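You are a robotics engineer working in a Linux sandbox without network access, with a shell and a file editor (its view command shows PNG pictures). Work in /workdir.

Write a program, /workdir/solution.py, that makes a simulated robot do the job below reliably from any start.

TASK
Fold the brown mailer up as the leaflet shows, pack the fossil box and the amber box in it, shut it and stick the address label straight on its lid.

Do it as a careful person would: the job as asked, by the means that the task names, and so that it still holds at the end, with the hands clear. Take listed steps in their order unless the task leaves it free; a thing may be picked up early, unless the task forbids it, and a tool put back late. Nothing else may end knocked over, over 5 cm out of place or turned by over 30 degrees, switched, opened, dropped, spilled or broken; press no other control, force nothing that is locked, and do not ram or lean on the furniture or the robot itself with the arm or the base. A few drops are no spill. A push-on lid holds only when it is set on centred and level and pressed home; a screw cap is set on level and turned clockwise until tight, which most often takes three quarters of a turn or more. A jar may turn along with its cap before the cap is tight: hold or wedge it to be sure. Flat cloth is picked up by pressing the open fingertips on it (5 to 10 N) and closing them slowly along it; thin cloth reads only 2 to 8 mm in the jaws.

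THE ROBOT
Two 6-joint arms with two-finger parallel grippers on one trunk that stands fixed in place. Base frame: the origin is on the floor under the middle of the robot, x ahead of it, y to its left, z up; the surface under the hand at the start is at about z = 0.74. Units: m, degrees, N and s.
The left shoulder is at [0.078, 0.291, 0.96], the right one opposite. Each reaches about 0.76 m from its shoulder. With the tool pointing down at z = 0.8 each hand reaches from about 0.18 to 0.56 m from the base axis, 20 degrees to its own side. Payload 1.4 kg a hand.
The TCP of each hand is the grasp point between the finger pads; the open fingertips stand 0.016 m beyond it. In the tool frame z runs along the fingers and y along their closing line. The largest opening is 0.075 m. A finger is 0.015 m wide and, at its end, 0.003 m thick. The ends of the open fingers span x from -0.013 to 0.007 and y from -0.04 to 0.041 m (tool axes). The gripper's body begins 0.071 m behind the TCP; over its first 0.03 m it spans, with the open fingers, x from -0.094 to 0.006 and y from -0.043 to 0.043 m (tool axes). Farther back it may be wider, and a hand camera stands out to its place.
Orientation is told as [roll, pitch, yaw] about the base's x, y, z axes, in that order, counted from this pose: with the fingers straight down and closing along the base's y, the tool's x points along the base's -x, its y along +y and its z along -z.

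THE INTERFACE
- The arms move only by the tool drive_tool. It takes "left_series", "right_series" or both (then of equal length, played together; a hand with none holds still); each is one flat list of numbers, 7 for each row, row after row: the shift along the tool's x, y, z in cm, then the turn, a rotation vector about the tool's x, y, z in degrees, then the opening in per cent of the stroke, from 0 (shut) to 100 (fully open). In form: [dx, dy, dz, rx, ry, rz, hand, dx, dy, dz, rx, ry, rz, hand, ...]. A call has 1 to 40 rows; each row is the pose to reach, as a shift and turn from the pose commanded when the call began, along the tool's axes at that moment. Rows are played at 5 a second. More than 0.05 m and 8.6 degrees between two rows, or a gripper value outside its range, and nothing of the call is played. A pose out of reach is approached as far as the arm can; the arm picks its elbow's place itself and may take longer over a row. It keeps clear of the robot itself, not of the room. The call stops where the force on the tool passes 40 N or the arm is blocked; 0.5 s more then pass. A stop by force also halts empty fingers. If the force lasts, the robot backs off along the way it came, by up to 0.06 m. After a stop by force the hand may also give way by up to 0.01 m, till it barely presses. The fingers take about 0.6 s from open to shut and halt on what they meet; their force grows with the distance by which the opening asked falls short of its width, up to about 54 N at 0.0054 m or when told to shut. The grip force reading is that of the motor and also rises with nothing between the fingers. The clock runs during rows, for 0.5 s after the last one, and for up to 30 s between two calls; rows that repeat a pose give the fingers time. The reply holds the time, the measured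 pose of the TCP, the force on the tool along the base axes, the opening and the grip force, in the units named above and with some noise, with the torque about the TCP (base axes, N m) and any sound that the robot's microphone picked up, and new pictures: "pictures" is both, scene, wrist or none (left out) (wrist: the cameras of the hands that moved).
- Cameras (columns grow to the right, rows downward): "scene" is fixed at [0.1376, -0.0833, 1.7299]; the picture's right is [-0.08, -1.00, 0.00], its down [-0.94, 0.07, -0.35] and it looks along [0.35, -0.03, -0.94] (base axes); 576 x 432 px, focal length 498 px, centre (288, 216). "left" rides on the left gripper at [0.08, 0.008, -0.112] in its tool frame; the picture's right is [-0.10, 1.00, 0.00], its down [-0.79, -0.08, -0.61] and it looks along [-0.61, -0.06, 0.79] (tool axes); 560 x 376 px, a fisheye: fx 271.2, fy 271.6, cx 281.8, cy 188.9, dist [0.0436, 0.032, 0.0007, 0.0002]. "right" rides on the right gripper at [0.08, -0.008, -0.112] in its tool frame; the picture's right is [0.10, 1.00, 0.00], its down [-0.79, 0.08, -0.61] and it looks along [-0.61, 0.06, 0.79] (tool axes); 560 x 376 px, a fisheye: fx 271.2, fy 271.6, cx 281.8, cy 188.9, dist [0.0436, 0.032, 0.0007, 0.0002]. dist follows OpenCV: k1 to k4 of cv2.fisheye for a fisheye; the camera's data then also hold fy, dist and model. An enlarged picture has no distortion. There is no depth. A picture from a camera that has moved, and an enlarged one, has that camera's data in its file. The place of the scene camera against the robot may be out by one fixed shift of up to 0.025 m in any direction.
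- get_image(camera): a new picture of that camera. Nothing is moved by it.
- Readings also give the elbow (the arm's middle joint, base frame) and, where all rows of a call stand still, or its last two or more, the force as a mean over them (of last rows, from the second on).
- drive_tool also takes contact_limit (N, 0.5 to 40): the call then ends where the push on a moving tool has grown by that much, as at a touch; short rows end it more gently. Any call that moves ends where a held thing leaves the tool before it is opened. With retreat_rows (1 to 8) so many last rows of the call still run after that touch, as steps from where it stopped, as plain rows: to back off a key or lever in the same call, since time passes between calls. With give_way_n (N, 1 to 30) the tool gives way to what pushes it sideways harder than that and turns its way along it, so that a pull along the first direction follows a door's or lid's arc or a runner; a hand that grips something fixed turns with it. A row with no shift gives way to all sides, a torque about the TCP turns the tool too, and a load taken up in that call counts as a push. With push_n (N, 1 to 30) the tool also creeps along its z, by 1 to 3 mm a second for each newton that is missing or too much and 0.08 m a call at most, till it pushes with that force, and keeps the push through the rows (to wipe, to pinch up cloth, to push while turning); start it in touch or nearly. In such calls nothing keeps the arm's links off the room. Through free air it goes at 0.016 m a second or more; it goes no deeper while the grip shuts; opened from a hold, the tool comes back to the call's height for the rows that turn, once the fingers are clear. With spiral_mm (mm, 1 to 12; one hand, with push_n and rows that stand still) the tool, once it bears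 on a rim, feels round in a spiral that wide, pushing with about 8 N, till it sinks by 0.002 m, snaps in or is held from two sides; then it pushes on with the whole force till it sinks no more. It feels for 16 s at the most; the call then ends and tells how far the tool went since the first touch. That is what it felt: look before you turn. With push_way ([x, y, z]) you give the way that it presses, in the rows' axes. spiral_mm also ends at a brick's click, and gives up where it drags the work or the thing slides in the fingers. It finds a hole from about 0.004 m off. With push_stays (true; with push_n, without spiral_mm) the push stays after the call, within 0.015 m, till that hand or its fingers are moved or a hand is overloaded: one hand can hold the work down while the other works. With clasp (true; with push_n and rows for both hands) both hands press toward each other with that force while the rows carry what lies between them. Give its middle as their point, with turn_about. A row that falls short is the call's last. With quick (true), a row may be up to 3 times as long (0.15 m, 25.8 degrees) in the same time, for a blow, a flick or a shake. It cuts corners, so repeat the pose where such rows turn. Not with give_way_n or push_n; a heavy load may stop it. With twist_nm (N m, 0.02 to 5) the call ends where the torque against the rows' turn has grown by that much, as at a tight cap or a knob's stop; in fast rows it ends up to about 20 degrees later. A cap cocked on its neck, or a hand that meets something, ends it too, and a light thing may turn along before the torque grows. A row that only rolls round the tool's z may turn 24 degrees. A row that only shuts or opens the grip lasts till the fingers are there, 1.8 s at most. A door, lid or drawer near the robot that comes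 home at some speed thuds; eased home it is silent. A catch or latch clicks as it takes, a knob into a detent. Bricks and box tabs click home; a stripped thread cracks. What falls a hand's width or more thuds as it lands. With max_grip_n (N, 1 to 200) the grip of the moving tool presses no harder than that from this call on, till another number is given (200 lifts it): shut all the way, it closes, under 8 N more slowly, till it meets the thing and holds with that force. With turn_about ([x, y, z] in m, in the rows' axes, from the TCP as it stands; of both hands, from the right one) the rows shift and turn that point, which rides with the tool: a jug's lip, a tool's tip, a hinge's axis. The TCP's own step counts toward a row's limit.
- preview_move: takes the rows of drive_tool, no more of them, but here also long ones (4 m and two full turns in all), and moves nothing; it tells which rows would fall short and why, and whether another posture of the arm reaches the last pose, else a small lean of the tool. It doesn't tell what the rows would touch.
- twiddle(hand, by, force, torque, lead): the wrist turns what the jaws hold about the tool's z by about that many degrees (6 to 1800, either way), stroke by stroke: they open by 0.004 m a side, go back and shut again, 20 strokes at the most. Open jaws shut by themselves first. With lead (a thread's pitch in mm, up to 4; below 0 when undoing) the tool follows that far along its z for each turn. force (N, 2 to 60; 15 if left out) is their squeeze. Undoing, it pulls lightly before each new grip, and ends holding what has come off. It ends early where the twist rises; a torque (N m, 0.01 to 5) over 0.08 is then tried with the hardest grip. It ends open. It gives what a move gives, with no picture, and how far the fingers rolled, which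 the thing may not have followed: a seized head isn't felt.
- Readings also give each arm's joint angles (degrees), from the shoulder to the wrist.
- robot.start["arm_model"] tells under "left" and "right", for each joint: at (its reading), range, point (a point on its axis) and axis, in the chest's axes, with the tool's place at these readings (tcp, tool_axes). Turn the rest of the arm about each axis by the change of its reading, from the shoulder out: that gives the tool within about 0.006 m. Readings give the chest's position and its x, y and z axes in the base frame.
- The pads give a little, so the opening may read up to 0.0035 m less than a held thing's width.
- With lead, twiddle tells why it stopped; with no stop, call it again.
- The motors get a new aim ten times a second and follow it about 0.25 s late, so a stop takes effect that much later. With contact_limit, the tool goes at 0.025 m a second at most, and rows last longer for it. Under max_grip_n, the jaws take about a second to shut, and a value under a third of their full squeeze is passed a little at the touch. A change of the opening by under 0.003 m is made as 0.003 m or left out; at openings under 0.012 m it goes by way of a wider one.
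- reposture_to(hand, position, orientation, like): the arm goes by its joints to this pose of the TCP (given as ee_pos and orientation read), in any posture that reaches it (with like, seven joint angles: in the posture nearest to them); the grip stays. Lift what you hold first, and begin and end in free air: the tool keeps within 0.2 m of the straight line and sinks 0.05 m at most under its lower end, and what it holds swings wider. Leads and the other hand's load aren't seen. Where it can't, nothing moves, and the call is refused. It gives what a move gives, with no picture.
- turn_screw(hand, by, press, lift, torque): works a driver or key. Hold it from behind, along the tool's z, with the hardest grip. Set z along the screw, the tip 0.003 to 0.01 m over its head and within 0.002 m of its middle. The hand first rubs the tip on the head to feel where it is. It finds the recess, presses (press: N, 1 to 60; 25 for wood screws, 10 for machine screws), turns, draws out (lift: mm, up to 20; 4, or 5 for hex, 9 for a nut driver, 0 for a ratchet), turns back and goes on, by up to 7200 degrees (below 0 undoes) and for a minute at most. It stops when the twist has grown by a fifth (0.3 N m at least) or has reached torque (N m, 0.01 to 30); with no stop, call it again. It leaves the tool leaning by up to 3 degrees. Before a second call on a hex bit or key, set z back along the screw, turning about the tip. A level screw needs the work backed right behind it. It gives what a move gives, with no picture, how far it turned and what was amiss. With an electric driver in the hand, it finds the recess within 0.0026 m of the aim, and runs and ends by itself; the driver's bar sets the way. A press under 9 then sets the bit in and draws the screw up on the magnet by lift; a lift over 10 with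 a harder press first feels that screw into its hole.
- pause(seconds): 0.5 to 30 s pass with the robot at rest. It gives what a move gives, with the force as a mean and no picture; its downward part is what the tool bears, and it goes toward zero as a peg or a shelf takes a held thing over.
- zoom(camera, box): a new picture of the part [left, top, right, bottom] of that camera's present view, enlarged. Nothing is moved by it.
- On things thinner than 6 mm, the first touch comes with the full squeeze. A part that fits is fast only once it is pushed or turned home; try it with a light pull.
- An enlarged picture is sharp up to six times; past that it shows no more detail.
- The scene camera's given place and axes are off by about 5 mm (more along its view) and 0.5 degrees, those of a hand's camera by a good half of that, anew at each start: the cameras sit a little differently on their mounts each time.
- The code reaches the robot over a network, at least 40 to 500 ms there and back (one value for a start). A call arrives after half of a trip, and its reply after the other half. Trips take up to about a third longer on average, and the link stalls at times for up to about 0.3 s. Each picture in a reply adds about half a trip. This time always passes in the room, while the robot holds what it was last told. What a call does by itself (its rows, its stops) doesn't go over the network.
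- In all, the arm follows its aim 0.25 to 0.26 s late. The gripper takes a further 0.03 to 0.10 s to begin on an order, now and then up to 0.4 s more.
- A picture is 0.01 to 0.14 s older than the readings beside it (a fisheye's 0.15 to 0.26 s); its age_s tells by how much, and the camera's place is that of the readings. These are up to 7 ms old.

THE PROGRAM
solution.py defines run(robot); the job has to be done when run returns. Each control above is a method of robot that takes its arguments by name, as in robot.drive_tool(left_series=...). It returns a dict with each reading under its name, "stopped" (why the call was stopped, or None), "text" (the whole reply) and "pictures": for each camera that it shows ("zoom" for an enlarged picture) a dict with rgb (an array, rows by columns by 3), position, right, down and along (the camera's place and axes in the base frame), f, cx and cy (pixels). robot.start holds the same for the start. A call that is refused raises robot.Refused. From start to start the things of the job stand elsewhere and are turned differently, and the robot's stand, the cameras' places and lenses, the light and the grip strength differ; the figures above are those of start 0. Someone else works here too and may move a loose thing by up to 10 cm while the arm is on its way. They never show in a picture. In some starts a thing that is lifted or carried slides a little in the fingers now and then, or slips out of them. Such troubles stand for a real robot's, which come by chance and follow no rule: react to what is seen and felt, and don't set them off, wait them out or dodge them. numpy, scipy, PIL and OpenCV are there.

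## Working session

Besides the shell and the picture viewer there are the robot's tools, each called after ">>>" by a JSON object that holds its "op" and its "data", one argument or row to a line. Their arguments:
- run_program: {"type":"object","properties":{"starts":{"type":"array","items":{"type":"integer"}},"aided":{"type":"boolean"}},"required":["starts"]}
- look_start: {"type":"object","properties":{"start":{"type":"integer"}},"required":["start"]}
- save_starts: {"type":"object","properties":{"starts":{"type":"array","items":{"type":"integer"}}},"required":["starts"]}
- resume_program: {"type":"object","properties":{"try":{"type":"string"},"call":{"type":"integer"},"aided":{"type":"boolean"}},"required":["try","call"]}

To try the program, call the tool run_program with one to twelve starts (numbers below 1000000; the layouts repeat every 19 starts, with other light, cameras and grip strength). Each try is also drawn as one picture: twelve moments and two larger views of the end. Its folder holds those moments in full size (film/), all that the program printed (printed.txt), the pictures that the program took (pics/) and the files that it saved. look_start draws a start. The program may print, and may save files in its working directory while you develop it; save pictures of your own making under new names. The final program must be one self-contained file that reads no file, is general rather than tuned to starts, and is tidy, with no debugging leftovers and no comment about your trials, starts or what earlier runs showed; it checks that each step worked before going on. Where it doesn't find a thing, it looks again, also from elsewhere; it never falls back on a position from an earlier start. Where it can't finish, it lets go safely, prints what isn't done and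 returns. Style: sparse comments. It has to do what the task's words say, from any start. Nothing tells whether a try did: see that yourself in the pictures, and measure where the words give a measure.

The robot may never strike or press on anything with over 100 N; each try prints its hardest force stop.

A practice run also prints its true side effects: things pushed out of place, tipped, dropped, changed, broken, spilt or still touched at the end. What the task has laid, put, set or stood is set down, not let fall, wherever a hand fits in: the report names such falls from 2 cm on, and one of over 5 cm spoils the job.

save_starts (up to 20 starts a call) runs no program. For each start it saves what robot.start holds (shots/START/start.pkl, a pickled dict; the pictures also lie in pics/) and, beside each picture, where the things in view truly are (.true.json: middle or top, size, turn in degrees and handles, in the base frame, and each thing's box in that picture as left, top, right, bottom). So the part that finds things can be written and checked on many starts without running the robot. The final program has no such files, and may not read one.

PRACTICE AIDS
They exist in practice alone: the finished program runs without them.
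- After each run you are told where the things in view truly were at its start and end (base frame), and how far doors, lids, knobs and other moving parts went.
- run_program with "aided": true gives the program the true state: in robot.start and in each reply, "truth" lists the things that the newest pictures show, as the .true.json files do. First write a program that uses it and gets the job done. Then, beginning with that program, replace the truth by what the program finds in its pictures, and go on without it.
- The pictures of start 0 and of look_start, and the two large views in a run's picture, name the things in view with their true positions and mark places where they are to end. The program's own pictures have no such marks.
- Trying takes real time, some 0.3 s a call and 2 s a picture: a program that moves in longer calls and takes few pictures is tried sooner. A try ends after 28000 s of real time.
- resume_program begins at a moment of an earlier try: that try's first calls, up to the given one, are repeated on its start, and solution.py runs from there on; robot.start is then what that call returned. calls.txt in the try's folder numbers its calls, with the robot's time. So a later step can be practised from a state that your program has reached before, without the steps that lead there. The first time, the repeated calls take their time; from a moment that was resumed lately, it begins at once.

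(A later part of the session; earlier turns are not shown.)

```bash
cd /workdir; ls; ls runs | tail -30
```

```text
core.py
dev.py
dry.py
ed.py
final.py
flt.sh
fmt.py
job.py
lg.sh
log.txt
mk.py
mk.sh
mont.py
old
pics
runs
shots
show.sh
solution.py
start0
sum.sh
tmp
vis.py
101_start249
101_start251
101_start253
101_start254
101_start256
101_start257
102_start1000
102_start1001
102_start1002
102_start1003
102_start1004
102_start1005
102_start1006
102_start1007
102_start1008
102_start1009
102_start1010
102_start1011
103_start1012
103_start1013
103_start1014
103_start1015
103_start1016
103_start1017
103_start1018
103_start1031
103_start1032
103_start1033
103_start1034
103_start1037
```

```bash
cd /workdir; for s in 1015 1018 1032 1034; do echo "== $s"; cat runs/103_start$s/printed.txt | cut -c1-200 | tail -20; ls runs/103_start$s; done
```

```text
== 1015
sticking the label on: [ 398. -272.  863.] is out of reach for the right arm
sticking the label on: [ 398. -272.  863.] is out of reach for the right arm
sticking the label on: [ 398. -272.  863.] is out of reach for the right arm
Gave up: sticking the label on.
Not done: sticking the label on
calls.txt
film
film.png
pics
printed.txt
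solution.py
== 1018
packing the amber box: the amber box is not where it was
Gave up: shutting the lid.
Not done: shutting the lid, sticking the label on
calls.txt
film
film.png
pics
printed.txt
solution.py
== 1032
rolling the right side wall: the fingers hold 0.0 mm
rolling the right side wall: the fingers hold 0.0 mm
rolling the right side wall: stopped in row 6 (right hand): the force on the tool passed its limit at 40 N (the readings are from after the stop); the commanded pose is now the measured one
rolling the right side wall: the fingers hold 0.0 mm
Gave up: rolling the right side wall.
Not done: folding the first side, folding the second side, packing the boxes, folding the wings and the tuck flap, shutting the lid, sticking the label on
calls.txt
film
film.png
pics
printed.txt
solution.py
== 1034
packing the amber box: the amber box is not where it was
packing the amber box: the amber box is not where it was
packing the amber box: the amber box is not where it was
packing the amber box: the amber box is not where it was
packing the amber box: the amber box is not where it was
Gave up: packing the amber box.
Not done: packing the boxes, folding the wings and the tuck flap, shutting the lid, sticking the label on
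calls.txt
film
film.png
pics
printed.txt
solution.py
```

```bash
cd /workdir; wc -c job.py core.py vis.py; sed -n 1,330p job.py
```

```text
36420 job.py
22224 core.py
21081 vis.py
79725 total
'# Looking and recovering'
class Unfinished(Exception):
    """A part of the job could not be done."""
def table(*rows):
    """A function that interpolates the other columns by the first."""
    T=np.array(rows,float);return lambda a:[np.interp(a,T[:,0],c) for c in T.T[1:]]
def sight(b,h,thing=None):
    """Sees the mailer or a thing with a hand's camera before going on."""
    if not any(b.look(h,thing)>(.42 if thing in(FOSSIL,AMBER) else 0) for _ in range(2)):raise Trouble(f'the {thing or "mailer"} is not where it was')
def find_mailer(b):
    """Looks for the mailer where it was, then all around, and keeps what fits the picture better."""
    b.doubt(5);share=b.survey()
    if share>.5:return share
    kept=b.x.copy(),b.P.copy();_,x,y,yaw=spot_mailer(b.picture('scene'),b.scene(),b.ang,b.x[:2]);b.assume(0,[x,y,rad(yaw)],[7,7,.07]);afresh=b.survey()
    if afresh<share+.05:b.x[:],b.P=kept
    return max(share,afresh)
def look_out(b,h,x,y,pitch):
    """Takes a hand high over the table; returns its camera's picture and pose."""
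    b.swing(h,W(h,(x,y,990),(0,pitch,0),75).moved(inv(b.M)));return b.picture(HAND[h]),b.A[h].camera()[0]
def search_mailer(b):
    """Looks for the mailer with the cameras of the free hands."""
    for h in[h for h in HAND if h not in b.carrying]:
        with suppress(Trouble):
            _,x,y,yaw=spot_mailer(*look_out(b,h,300,150,3),b.ang,b.x[:2]);kept=b.x.copy(),b.P.copy();b.assume(0,[x,y,rad(yaw)],[15,15,.08]);found=b.look(h)>.4
            if not found:b.x[:],b.P=kept
            b.aside(h)
            if found:return True
    return False
def find(b,thing):
    """Looks for a thing with the scene camera, and failing that with the nearer hand's."""
    h=RIGHT if thing==LABEL else LEFT;b.aside();allowed=(abs(GRID-(460,h*215))<(260,325)).all(-1)&(norm(GRID-b.x[:2],axis=-1)>120*(thing==LABEL))
    def spotted(cam,C):
        score,x,y,yaw=spot_thing(cam,C,thing,allowed);b.expect_thing(x,y,rad(yaw),FOOT[thing]);return score>.3
    def from_above(view):
        with suppress(Trouble):return spotted(*look_out(b,h,*view)) and b.look(h,thing)>enough
    views=(340,300,8),(450,300,15),(b.x[0]+10,h*b.x[1],8);enough=.6 if thing==LABEL else .4
    found=(spotted(b.picture('scene'),b.scene()) and b.survey(thing)>enough) or any(map(from_above,views))
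    b.aside()
    if not found:raise Trouble(f'the {thing} is not to be seen')
    b.places[thing]=b.place(thing)
def withdraw(b,h):
    w=b.now(h).slack()
    if h==LEFT and b.A[h].w<38:b.carrying.discard(h)
    if h not in b.carrying:w=w.but(g=np.clip(b.A[h].w+22*(w.g<25),25,75))
    if norm(w.p)<300 or w.p[2]<90:
        with suppress(Trouble):b.move(h,[b.now(h).slack(),w],hold=4);b.move(h,w.but(UP*30-40*w.R[:,2]),step=12)
    with suppress(Trouble):b.aside(h)
def recover(b):
    """Takes the hands that hold nothing away and finds the mailer again."""
    for h in HAND:
        if h not in b.holding:withdraw(b,h)
    b.doubt(4)
    if b.holding and(b.survey() or any(b.look(h) for h in b.holding)):return
    free_hands(b);b.aside()
    if not find_mailer(b):search_mailer(b)
def attempt(b,what,step,done=lambda:True,tries=3):
    """Does a step until its check holds."""
    for _ in range(tries):
        try:
            step()
            if done():return
        except Trouble as trouble:print(f'{what}: {trouble}');recover(b)
    raise Unfinished(what)
def look_round(b):
    """Finds the mailer, calibrates both arms on it, and notes what stands around it."""
    b.aside();cam=b.picture('scene');_,x,y,yaw=spot_mailer(cam,b.scene(),b.ang,WORKSPACE);b.assume(0,[x,y,rad(yaw)],[25,25,.1])
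    if not(b.survey() or search_mailer(b)):raise Trouble('the mailer is not to be seen')
    stand=inv(b.M)@frames([np.clip(b.x[:3],(340,-70,rad(-10)),(400,70,rad(10)))])[0]
    for k,(p,o) in enumerate((((0,140,110),(-40,5,0)),((60,150,70),(-10,15,-20)))):
        views={h:W(h,p,o,75).moved(stand) for h in HAND};b.go({h:w if k else b.arc(h,w) for h,w in views.items()},free=.5)
        for h in HAND:
            if not k:b.check_mount(h)
            sight(b,h)
    for thing in SIZE:find(b,thing)
    one,two,label=(b.places[thing][:2,3] for thing in SIZE);C=b.scene();_,*foot,yaw=spot_board(cam,C);b.edge=spot_edge(cam,C)
    tray,feeder,board=frames([(*(one+two)/2,np.arctan2(*(one-two)[::-1])),(*label,b.x[THING+2]),(*foot,rad(yaw))])
    b.obstacles=[block(tray,(-105,105),(-55,55),(-50,22)),block(feeder,(-14,105),(-60,60),(-50,75)),block(feeder,(-38,0),(-50,50),(70,78)),block(board@frame(Ry(15)),(0,200),(-210,210),(-50,330))]
'# Moving the mailer'
def slide(b,goal,press=6):
    """Drags the mailer by a fingertip of each hand."""
    shifts=inv(b.M)@route(b,goal)
    spots=[((X,120),(yaw,pitch,roll)) for X in(-20,0,25) for yaw,pitch,roll in((-90,12,0),(-90,20,-12),(-60,25,0),(-45,40,0))]
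    level=LID*('lid' in b.fixed)
    if level:spots=[((0,60),(0,pitch,-30)) for pitch in(0,25)]
    elif b.ang['back']<5:spots+=[((85,60),(-90,25,-12))]
    elif b.ang['back']>40:spots=[spot for spot in spots if spot[0][0]<0 and not spot[1][2]]
    worth=lambda h,p,o:ease(b,h,[W(h,[*p,level+z],o).moved(shift) for z in(0,60) for shift in shifts[::3]],b.obstacles)
    grips={h:max(spots,key=lambda spot:worth(h,*spot)) for h in HAND};at=lambda h,z,F=0:W(h,[*grips[h][0],level+z],grips[h][1],F=(0,0,-F))
    b.go({h:b.arc(h,[at(h,110).but([-20,h*50,0]),at(h,50)]) for h in HAND})
    for h in HAND:sight(b,h)
    b.go({h:at(h,14) for h in HAND},free=1);b.go({h:at(h,2,press) for h in HAND},step=4);drag=.55*press
    for _ in range(6):
        local={h:b.tip(h) for h in HAND};paths={};legs=max(int(300/max(b.distance(goal),49)),2);shifts=inv(b.M)@route(b,goal)[:legs+1]
        for h in HAND:
            way=[at(h,2,press).but(p=[*local[h][:2],level+2]).moved(shift) for shift in shifts];speed=np.gradient([w.p for w in way],axis=0)
            paths[h]=[w.but(F=w.F+drag*v/max(norm(v),2)) for w,v in zip(way,speed)]
        b.go(paths,step=12);drag=min(drag+.6*(legs==6),.8*press);one,two=(app(b.M,b.tip(h)) for h in HAND);heading=lambda v:np.arctan2(*-v[:2]*[1,-1])
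        b.x[2]=heading(one-two)-heading(local[LEFT]-local[RIGHT]);b.x[:2]=((one+two)/2-Rv(UP*b.x[2])@(local[LEFT]+local[RIGHT])/2)[:2];b.doubt(7)
        seen=[b.look(h) for h in HAND]
        slipped=max(norm((b.tip(h)-at(h,2).p)*[1,1.3,0]) for h in HAND)
        if not all(seen) or b.distance(goal)<7 or slipped>28:break
    here={h:at(h,2).but(p=b.tip(h)) for h in HAND};b.go({h:[w.but(F=-UP*3),w.but(UP*15)] for h,w in here.items()});b.aside();b.doubt(3);find_mailer(b)
def carry(b,h,goal):
    """Drags the mailer by its pinched front wall."""
    w=b.now(h);light=w.but(F=-UP*2);b.move(h,light);way=route(b,goal);b.x[:3]=goal
    b.move(h,[light.moved(inv(b.M)@M) for M in way[1:]],step=12);b.move(h,w,hold=3);b.doubt(7);b.survey();b.look(h);b.move(h,w.but(p=[*b.tip(h)[:2],w.p[2]]))
def comfort_here(b,steps): return comfort(b,steps,b.x[None,:3])[0]
def settle(b,steps,later=(),enough=20):
    """Brings the mailer to where the hands can do these steps."""
    for _ in range(4):
        if comfort_here(b,steps)>enough and(not later or comfort_here(b,later)>5):return
        standing='front' in b.fixed and 'lid' not in b.fixed
        if standing and not b.holding:take_front(b,max(HAND,key=lambda h:comfort_here(b,do(take_front,h))))
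        goal=best_place(b,steps,later)[1];later=();enough=min(enough,14)
        if b.distance(goal)<10:return
        if standing:carry(b,*b.holding,goal)
        else:slide(b,goal)
def make_room(b,steps,later=()): attempt(b,'moving the mailer',lambda:settle(b,steps,later))
def work(b,what,step,h,done=lambda:True,tries=3): attempt(b,what,lambda:(settle(b,do(step,h),enough=3),step(b,h)),done,tries)
'# Folding the walls'
def press_down(b,h,where,p,o,F,g,pull=(0,0),aside=0):
    if b.holding.get(h)==where:return
    at=lambda z,F=(0,0,0):W(h,[*p[:2],p[2]+z],o,g,0,F)
    b.swing(h,[at(110).but([-50*aside,h*70*aside,0]),at(40)]);sight(b,h);b.move(h,at(17));b.move(h,at(2),step=6);b.bear(h,at(0,[*pull,-F]),where)
def lift_off(b,h,z):
    w=b.now(h).slack();b.move(h,[w.but(UP*4),w.but(UP*z)]);b.holding.pop(h,None)
class Flap:
    """A panel's free edge, lifted to bend a crease; the creases in give bend along elastically."""
    def __init__(s,b,h,panel,point,normal,hinge,M,yaw,give={},held='base'):
        vars(s).update(b=b,h=h,panel=next(iter(named(LEFT,**{panel:0}))),p=np.array([*point,CARD/2]),n=np.array([*normal,0.]),hinge=hinge,M=M,yaw=yaw,give=give,held=held)
        s.way=-np.sign(s.n@Rz(yaw)[:,1]);s.g=30;s.off=np.zeros(3);s.flat=unit(s.n);s.before={k:b.angle(h,k) for k in give};s.note()
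    def note(s): s.rest=max(s.b.angle(s.h,s.hinge),0);s.most=max(14,s.rest/.45+10)
    def measure(s,rest):
        s.b.expect(8,s.h,**{s.hinge:rest});s.b.look(s.h);s.b.survey();s.note()
    def load(s,a): return np.clip((a-s.rest)/(s.most-s.rest),0,1)
    def frame(s,a,more=0):
        T=fold(named(LEFT,**{s.hinge:a+more},**{k:s.before[k]+v*s.load(a) for k,v in s.give.items()}));return inv(T[s.held])@T[s.panel]
    def edge(s,a): return app(s.frame(a),s.p)+s.off
    def lever(s,a,inset=0): return app(s.frame(a,1)-s.frame(a),s.p-inset*s.n)/rad(1)
    def finger(s,p,lean,pitch,F=(0,0,0)): return W(s.h,p,(s.yaw,pitch,s.way*lean),s.g,-s.way,np.array(F))
    def at(s,a,lean,pitch,inset=0,N=0,load=1):
        T=s.frame(a);F=-N*T[:3,:3]@s.n;v=s.lever(a,inset);F=F+T[:3,2]*(s.M*s.load(a)-F@v)/(T[:3,2]@v)
        return s.finger(app(T,s.p-inset*s.n)+s.off,lean,pitch,F*load+.2*N*UP)
    def flick(s,N,top,pitch,lean=8):
        """Catches a flat panel's edge on a finger's pad and lifts it; tells whether it stayed there."""
        b,h=s.b,s.h;e=s.p*[1,1,0];p=e+s.n*9;w=lambda p,F=(0,0,0):s.finger(p,lean,pitch,F)
        b.swing(h,[w(p+UP*90-s.n*30),w(p+UP*35)]);sight(b,h);b.move(h,w(p+UP*12),step=4,free=1);b.move(h,w(p-UP),step=3);e=e+UP*b.tip(h)[2]
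        b.move(h,[w(e+s.n*9,-UP),w(e,-s.n*2-UP)],step=2,hold=1);b.move(h,[w(e,-s.n*2-UP*4.5),w(e,-s.n*N-UP*4)],step=2);s.off=(b.tip(h)*[1,h,1]-s.p)*[1,1,0]
        b.move(h,[s.at(0,lean,pitch,0,N).but(UP*2)]+[s.at(a,lean,pitch,0,N) for a in(7,14,top)],step=24);held=b.force(h)*[1,h,1]@s.n<-1.8
        s.most,s.rest=top,.43*(top-10);back=s.rest+.2*(top-s.rest)
        b.move(h,[s.at(back,lean,pitch,0,2),s.at(back,lean,pitch,-14,0,0)],step=14);s.off*=0;s.measure(s.rest if held else 3);return held
    def loosen(s,N,*how):
        if not any(s.edge(s.rest)[2]>18 or s.flick(N+more,*how) and s.edge(s.rest)[2]>11 for more in(0,.5,1,0,1,.5)):raise Trouble('the edge does not come up')
    def lifting(s,a,N,tilt,depth):
        lean,pitch=tilt(a)[:2];v=s.lever(a);shut=s.g==0
        up=rad(np.clip(lean-18*shut+14,0,90-np.degrees(np.arctan2(-v@s.flat,v[2]))));d=UP*np.sin(up)-s.flat*np.cos(up)
        return s.finger(s.edge(a)-UP*depth-s.flat*(depth*np.tan(rad(lean))-shut*(3+.3*depth)),lean,pitch,d*max(N,s.M*s.load(a)/(d@v)))
    def under(s,N,tilt,top,depth=14,step=7):
        """Gets a finger under the raised edge and lifts it to the angle top."""
        b,h,a0=s.b,s.h,s.rest;beside=lambda z:s.finger(s.edge(s.rest)+s.flat*12+UP*z,*tilt(s.rest)[:2])
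        if norm(b.now(h).p-beside(30).p)>70:b.swing(h,beside(70));sight(b,h)
        b.move(h,beside(28));sight(b,h);s.note();a0=s.rest;first=min(depth,s.edge(a0)[2]-7)
        b.move(h,beside(6),step=6,free=1);b.move(h,beside(-first),step=6);b.move(h,[s.lifting(a0,N*.6,tilt,first),s.lifting(a0,N,tilt,first)],step=4)
        b.expect(max(4,(top-a0)/4),h,**{s.hinge:max(a0,.5*(top-10))})
        b.move(h,[s.lifting(a0+(top-a0)*t,N,tilt,first+(depth-first)*t) for t in(.08,.2,.4,.6,.8,1)],step=step)
    def let_down(s,tilt,top,keep):
        s.most,s.rest=top,max(s.rest,keep*(top-10));s.b.move(s.h,[s.lifting(a,.3,tilt,14) for a in np.linspace(top,s.rest,4)[1:]],step=14)
        s.b.move(s.h,s.b.now(s.h).slack().but(s.n*[16,16*s.h,0]))
def wing(b,h,hinge,yaw,give,held='base'): return Flap(b,h,'wing',(200.5,98.4),(.947,.321),hinge,320,yaw,give,held)
def crease_back(b,h):
    press_down(b,-h,'base',(0,-5,3),(-90,30,0),15,30,(3,-1));f=wing(b,h,'back',-64,dict(lid=13,wing=10));tilt=table((0,18,15),(50,15,35))
    f.loosen(4.8,32,12);f.under(1.5,tilt,58,step=14);f.let_down(tilt,58,.45);f.measure(f.rest)
def crease_front(b,h):
    """Holds the front wall down and lifts all the rest by a wing."""
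    press_down(b,-h,'front wall',(-65,15,3),(-90,14,0),15,0,(2,-1));f=wing(b,h,'front',-80,dict(back=25,lid=7,wing=5),'front');tilt=table((0,12,20),(14,22,30),(42,12,30))
    def held(front,back,g=0):
        T=fold({'front':front,'back':back,'lid':6});p=app(inv(T['front'])@T['wingL'],f.p-18*f.n);x,_,z=p+[54,0,0]
        return W(h,p,(-90,30,front+back-84),g,0,np.array([-z,0,x])*320/(x*x+z*z))
    f.under(1,tilt,f.most,18,14);start=f.most,f.before['back']+25;b.move(h,held(*start,6),step=8);b.move(h,held(*start),hold=3);b.check_pinch(h)
    b.expect(6,front=10);b.move(h,[held(30,41),held(43,36)],step=10);b.wait(8);b.move(h,held(38,36).on(h).but(g=30),step=10);f.let_down(tilt,43,.5);lift_off(b,-h,60)
    b.expect(5,front=15,back=b.ang['back']);b.expect(8,h,wing=5);b.look(-h);b.look(h);b.survey()
def hold_side(b,h): press_down(b,h,'side',(-15,186,3),(0,0,0),22,30)
def raise_back(b,h):
    hold_side(b,-h);f=wing(b,h,'back',-85,dict(lid=13,wing=10));f.g=0
    tilt=table((20,18,25,14),(55,18,43,14),(85,15,45,14),(100,15,45,42),(135,0,40,42));f.under(1.5,tilt,max(65,f.rest+8),step=14);f.give=dict(lid=9,wing=5);extra=0;b.expect(20,back=55)
    for angles in((80,88),(100,112),(124,134)):
        path=[f.at(a,*tilt(a)) for a in angles];b.move(h,[w.but(F=w.F+extra) for w in path],step=10);extra=.7*(b.force(h)-path[-1].F)*[1,1,0]
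    b.wait(25);f.most,f.rest=135,77
    b.move(h,[f.at(a,*tilt(a)) for a in np.linspace(135,f.rest,5)[1:]]+[f.at(f.rest-12,*tilt(f.rest)[:2],inset) for inset in(14,-25)],step=14)
    b.move(h,b.now(h).but([0,h*80,0]));b.expect(20,back=75);b.expect(8,h,wing=b.angle(h,'wing'));b.aside(h);b.survey()
def press_back(b,h):
    """Bends the back wall far over, so that it stays upright when let go."""
    hold_side(b,-h);tilt=table((60,-36,-50),(75,-24,-46),(100,-10,-40),(125,0,-25),(145,-5,-12))
    def at(a,F=0,off=0,down=0):
        T=fold({'back':a})['back'];return W(h,app(T,[101,66,-6-off]),(0,*tilt(a)),F=T[:3,2]*F-UP*down)
    way_in=lambda w:[w.but([-30,h*130,110]),w.but([12,h*90,70]),w.but([6,h*30,22]),w]
    b.swing(h,way_in(at(b.ang['back'],0,9))[:2]);sight(b,h);a0=b.ang['back'];b.move(h,way_in(at(a0,0,9))[2:],step=15,free=1)
    b.move(h,[at(a,7*(a-a0)/(135-a0)) for a in np.linspace(a0,133,7)],step=9);reached=138
    for k in range(7):
        b.expect(5,back=max(138,reached));b.expect(8,earBL=-8,earBR=-8);b.survey();reached=b.ang['back'];b.expect(10,back=80)
        if reached>142.5:break
        b.move(h,at(138+k,7+k*.6,0,2+k*1.2),step=5,hold=5)
    b.wait(30);b.move(h,[at(a,7*(a-86)/54) for a in np.linspace(140,86,5)],step=12);b.move(h,way_in(at(81,0,9))[::-1],step=20)
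    b.expect(8,back=86);b.expect(7,earBL=-9,earBR=-9);b.aside();b.survey()
def raise_front(b,h):
    """Stands the front wall up and keeps it pinched."""
    press_down(b,-h,'floor',(-3,50,3),(-90,38,0),15,42,(-2.5,0),1);f=Flap(b,h,'front',(-112.6,56),(-1,0),'front',320,-90)
    f.under(2,table((15,25,25),(55,22,35),(86,0,35)),86,18);grip=lambda z,pitch,g,F:W(h,(-54,58,z),(-90,pitch,0),g,-1,F)
    b.move(h,[grip(40,36,20,(5,0,0)),grip(10,36,20,(4.5,0,-3)),grip(10,36,8,(3,0,-3))],step=8);b.move(h,grip(10,36,0,(0,0,-3)),hold=3);b.check_pinch(h)
    w=b.now(-h).slack();b.move(-h,[w.but(UP*5),w.but([0,-h*60,70]),w.but([0,-h*140,110])]);b.aside(-h)
    b.bear(h,grip(7,30,0,(0,0,-17)),'front',hold=10);b.fix(front=90);b.doubt(4);b.survey()
def take_front(b,h):
    """Pinches the standing front wall and holds the mailer down by it."""
    if b.holding.get(h)=='front':return
    at=lambda z,g,F=0:W(h,(-55,47+(z-36)*.4,z),(-90,35,0),g,0,(0,0,-F))
    b.swing(h,[at(130,44).but([-20,0,0]),at(85,44)]);sight(b,h);b.move(h,at(36,44),step=12,free=1);b.move(h,at(36,0),hold=3,max_grip_n=200);b.check_pinch(h)
    b.bear(h,at(36,0,15),'front',hold=3);b.doubt(4);b.survey()
def hold_front(b,h):
    """Takes the front wall again if it was let go; it springs back until a side is locked."""
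    if b.holding.get(h)=='front' or 'back' in b.fixed:return take_front(b,h)
    b.fixed=b.fixed-{'front'};b.expect(15,front=50);b.survey();raise_front(b,h)
def let_go(b,h):
    if h not in b.holding:return
    w=b.now(h).slack();b.move(h,[w,w.but([-6,0,3],g=36)],hold=2);b.move(h,w.but([-6,h*30,70],g=36),step=12);b.aside(h)
def free_hands(b):
    for h in list(b.holding):let_go(b,h);b.doubt(4);b.survey()
def turn_ear(b,h,ear,wall,tilt,r,height,top,M=100,extra=0):
    """Sweeps an ear or a wing past its place and lets it spring back; wall gives its carrier's angle."""
    parent,_,pivot,outline=PANELS[ear+'L'];X=np.sign(outline[0][0])*(54+height)
    def at(a,load=1,off=0):
        T=fold({**b.ang,parent:wall(a),ear+'L':a})[ear+'L'];return W(h,app(T,[X,pivot+r-min(a,60)/6,-3-off]),tilt(a),F=T[:3,2]*M*load/r)
    first=lambda:at(b.angle(h,ear),0,14);b.swing(h,[first().but([0,h*25,150]),first().but([0,h*25,60])],step=20);sight(b,h);a0=b.angle(h,ear)
    b.move(h,[first().but([0,h*25,30]),first()],step=20);rest=.6*(top-10);b.expect(30,h,**{ear:rest})
    b.move(h,[at(a0,0)]+[at(a) for a in np.linspace(max(14,a0+10),top,8)],step=7);b.insist(h,extra);b.wait(25)
    b.move(h,[at(a,load) for a,load in zip(np.linspace(top,rest,4)[1:],(.6,.3,0))]+[at(rest,0,10)],step=12)
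    w=b.now(h);b.move(h,[w.but([-10,h*25,40]),w.but([-25,h*50,100])])
    if parent not in b.fixed:b.expect(8,**{parent:wall(top)})
    b.look(h);b.expect(5,h,**{ear:b.angle(h,ear)});b.aside(h);b.survey()
def back_ear(b,h):
    hold_front(b,-h);free='back' not in b.fixed;wall=lambda a:np.interp(a,(0,14,60,125),(b.ang['back'],88,84,75) if free else(89,89,88,84))
    turn_ear(b,h,'earB',wall,table((0,15,12,-45),(45,15,15,-45),(90,0,42,-40),(150,-10,46,-27)),39,22,150 if free else 145)
def front_ear(b,h): hold_front(b,-h);turn_ear(b,h,'earF',lambda a:88,lambda a:(-90,38,0),38,28,126)
def nudge_back(b,h):
    """Pushes the back wall upright by its wing."""
    hold_front(b,-h);at=lambda X,Y=106,Z=104,F=0:W(h,(X,Y,Z),(0,22,-35),F=(-F,0,0));X=86+120/np.tan(rad(b.ang['back']))
    b.swing(h,[at(0,200,120),at(X,175,110),at(X)]);b.move(h,at(57,F=1),step=10);b.move(h,at(90),step=10);b.move(h,[at(95,175,110),at(0,200,120)])
    b.expect(8,back=84);b.aside(h);b.survey()
def U(a): return np.array([0,np.cos(rad(a)),np.sin(rad(a))])
SIDE=np.array([-5,85.6,1.4]);SIDE_PITCH=27
def lift_side(b,h):
    """Lifts the side flap off the table and creases its three folds."""
    f=Flap(b,h,'inner',(-5,207.2),(0,1),'top',80,5,dict(outer=10,inner=13));f.loosen(3,45,8);f.yaw=0;f.under(1,table((15,25,10),(57,10,SIDE_PITCH)),57,18)
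    held=lambda outer,psi,M,g=0,r=38:W(h,SIDE+59.1*U(outer)+6.8*U(psi-8)+r*U(psi),(0,SIDE_PITCH,psi-90),g,0,U(outer+90)*M/59)
    b.move(h,held(10,80,70,6),step=8);b.move(h,held(10,80,70),hold=3);b.check_pinch(h);b.expect(10,h,outer=40,top=20);b.expect(3,h,inner=1)
    b.move(h,[held(16,82,190),held(35,90,190),held(55,97,200),held(70,101,210),held(80,104,230)],step=8);b.wait(3)
    b.move(h,[held(60,85,100),held(40,65,0),held(40,65,0,24),held(40,65,0,24,85)],step=12);b.move(h,b.now(h).but(U(-25)*[1,45*h,45]))
    b.look(h);b.survey()
def roll_side(b,h):
    """Stands the outer wall up and turns the inner wall over it with the open fingers."""
    a0=b.angle(h,'outer');p0=b.angle(h,'top')+b.angle(h,'inner')
    def spot(outer,phi,r,off=0):
        top=min(phi-min(8,(phi-p0)/4),95);corner=SIDE+59.1*U(outer);return corner,corner+6.8*U(outer+top)+(r-6.8)*U(outer+phi)+(2.5+off)*U(outer+phi-90)
    def push(outer,phi,r,off=0):
        corner,p=spot(outer,phi,r,off);F=np.linalg.solve([np.cross([1,0,0],p-c)[1:] for c in(SIDE,corner)],[200*(outer-a0)/(90-a0),80*min(1,(phi-p0)/28)])
        return W(h,p,(0,SIDE_PITCH,-42),44,-1,[0,*F])
    def turn(phi,r,F):
        back=np.array([SIDE[0],87.2,35]);d=spot(90,phi,r)[1]-back;return W(h,back,(0,SIDE_PITCH,-np.degrees(np.arctan2(d[2],-d[1]))),norm(d),1,[0,*F])
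    def prop(outer,r,roll,off=0): return W(h,SIDE+r*U(outer)+(1.4+off)*U(outer-90),(0,SIDE_PITCH,roll),75,1,U(outer+90)*(outer-32)*3/r)
    if p0<55:
        b.move(h,[push(a0,p0,70,25),push(a0,p0,22,14)],step=15,free=1)
        b.move(h,[push(a0,p0,22),push((a0+90)/2,p0+11,23),push(89,52,25),push(90,68,26),push(90,82,28)],step=7)
    else:
        b.swing(h,prop(32,125,-60,8));sight(b,h);b.move(h,[prop(32,50,-60,8),prop(47,51,-59),prop(62,52,-58),prop(76,50,-55),prop(90,48,-52)],step=7)
    b.expect(6,h,outer=40,top=55,inner=45);b.move(h,[turn(95,28,(-3,-2.7)),turn(115,29,(-4,-3)),turn(135,30,(-4.5,-3)),turn(155,32,(-4.5,-3))],step=7)
    if norm(b.error(h))>16:raise Trouble('the inner wall does not turn in')
def astride(h,z,g,F=(0,0,0),X=SIDE[0],Y=82.2,roll=0): return W(h,(X,Y,z),(0,SIDE_PITCH,roll),g,0,F)
def turn_down(b,h):
    at=partial(astride,h,Y=74,roll=4);b.move(h,[at(30,24,(0,-3,-6),Y=76),at(12,28,(0,-3,-11)),at(17,28,(0,-3,0))],step=4)
def lock_side(b,h):
    """Pinches both walls and pushes the inner one down until its tabs click into the floor."""
    at=partial(astride,h);push=27
    for z in(18,24):
        b.move(h,at(z,0,roll=4),hold=6,max_grip_n=200);b.check_pinch(h,7,20)
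        if b.tip(h)[2]>36:raise Trouble('the fingers do not get astride the side wall')
        b.move(h,at(z,0),max_grip_n=15,hold=3)
        for grip in(15,13,11,9):
            try:b.move(h,at(12,0,(9,0,-push)),hold=7,max_grip_n=grip)
            except Trouble:push-=3
            if b.clicks>1:break
        b.move(h,at(7,0,(4,0,-20)),max_grip_n=200,hold=3);b.move(h,[at(9,0),at(12,26)],hold=2)
        if b.clicks:break
        b.move(h,at(24,26),step=4)
    b.move(h,at(84,26,X=-30),step=12);b.aside(h)
def close_side(b,h):
    if b.clicks:return
    hold_front(b,-h)
    if b.angle(h,'outer')<30 and b.angle(h,'top')+b.angle(h,'inner')<55:lift_side(b,h)
    if 'back' not in b.fixed:
        b.expect(4,back=b.ang['back']);b.look(h);b.survey()
        if b.ang['back']<85:nudge_back(b,h)
    roll_side(b,h);turn_down(b,h);lock_side(b,h)
def side_steps(h): return [partial(step,h=h) for step in(back_ear,front_ear,close_side)]
def fold_over(b,what,step,h,hinge,good,fair):
    """Folds a flap, again if need be, until it stays at a good angle, or in the end at a fair one."""
    with suppress(Unfinished):work(b,what,step,h,lambda:b.angle(h,hinge)>good)
    if b.angle(h,hinge)<fair:raise Unfinished(what)
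def fold_side(b,h):
    name=HAND[h];b.clicks=0;make_room(b,side_steps(h))
    fold_over(b,f'folding in the {name} back ear',back_ear,h,'earB',74 if 'back' in b.fixed else 84,70)
    if b.ang['back']<82:work(b,'standing the back wall up',nudge_back,h,lambda:b.ang['back']>80)
    fold_over(b,f'folding in the {name} front ear',front_ear,h,'earF',74,66)
    work(b,f'rolling the {name} side wall',close_side,h,lambda:b.clicks>0,4)
    b.fix(h,outer=89.6,top=82,inner=98,earF=90,earB=90,front=89.5,back=89.5);b.doubt(4);b.survey()
'# Packing'
def box_grip(p,g=0,F=0,roll=0): return W(LEFT,p,(0,30,roll),g,0,(0,0,-F))
def in_mailer(b,thing): return(abs((inv(b.M)@b.places[thing])[:2,3])<(50,75)).all()
def over_box(b,place,turn,roll,heights=(4,45,85,130,190),g=72,F=0):
    """Poses above a box; the high ones lie nearer to the arm."""
    nearer=np.clip([400,300,0]-place[:3,3],-150,150)*[1,1,0]/300
    return [box_grip((-6,0,z),g,F,roll).moved(place@frame(Rz(turn))).but(nearer*max(z-85,0)).moved(inv(b.M)) for z in heights]
def best_grip(b,thing,blocks=()):
    """The turn and the roll of the hand with which a box is easiest to take."""
    worth=lambda how:min(ease(b,LEFT,over_box(b,b.places[thing],*how),[*b.obstacles[1:],*blocks]),24)-abs(how[1])/2
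    return max(product((0,180),(0,-6,6,-12,12)),key=worth)
def take_box(b,thing):
    how=best_grip(b,thing,[(O@inv(b.M),half) for O,half in OPEN_MAILER]);at=lambda *heights,**grip:over_box(b,b.place(thing),*how,heights,**grip)
    held=partial(b.check_pinch,LEFT,SIZE[thing][1]-6,SIZE[thing][1]+4)
    b.swing(LEFT,at(190,85),free=1);sight(b,LEFT,thing);b.move(LEFT,at(40),free=1);sight(b,LEFT,thing)
    b.move(LEFT,at(9)+at(5,F=2),step=12);b.put_back=b.A[LEFT].goal;b.move(LEFT,at(4,g=0,F=2),hold=4,max_grip_n=14);held()
    b.carrying.add(LEFT);b.move(LEFT,at(25,g=0),step=12);held();b.move(LEFT,at(85,190,g=0))
```

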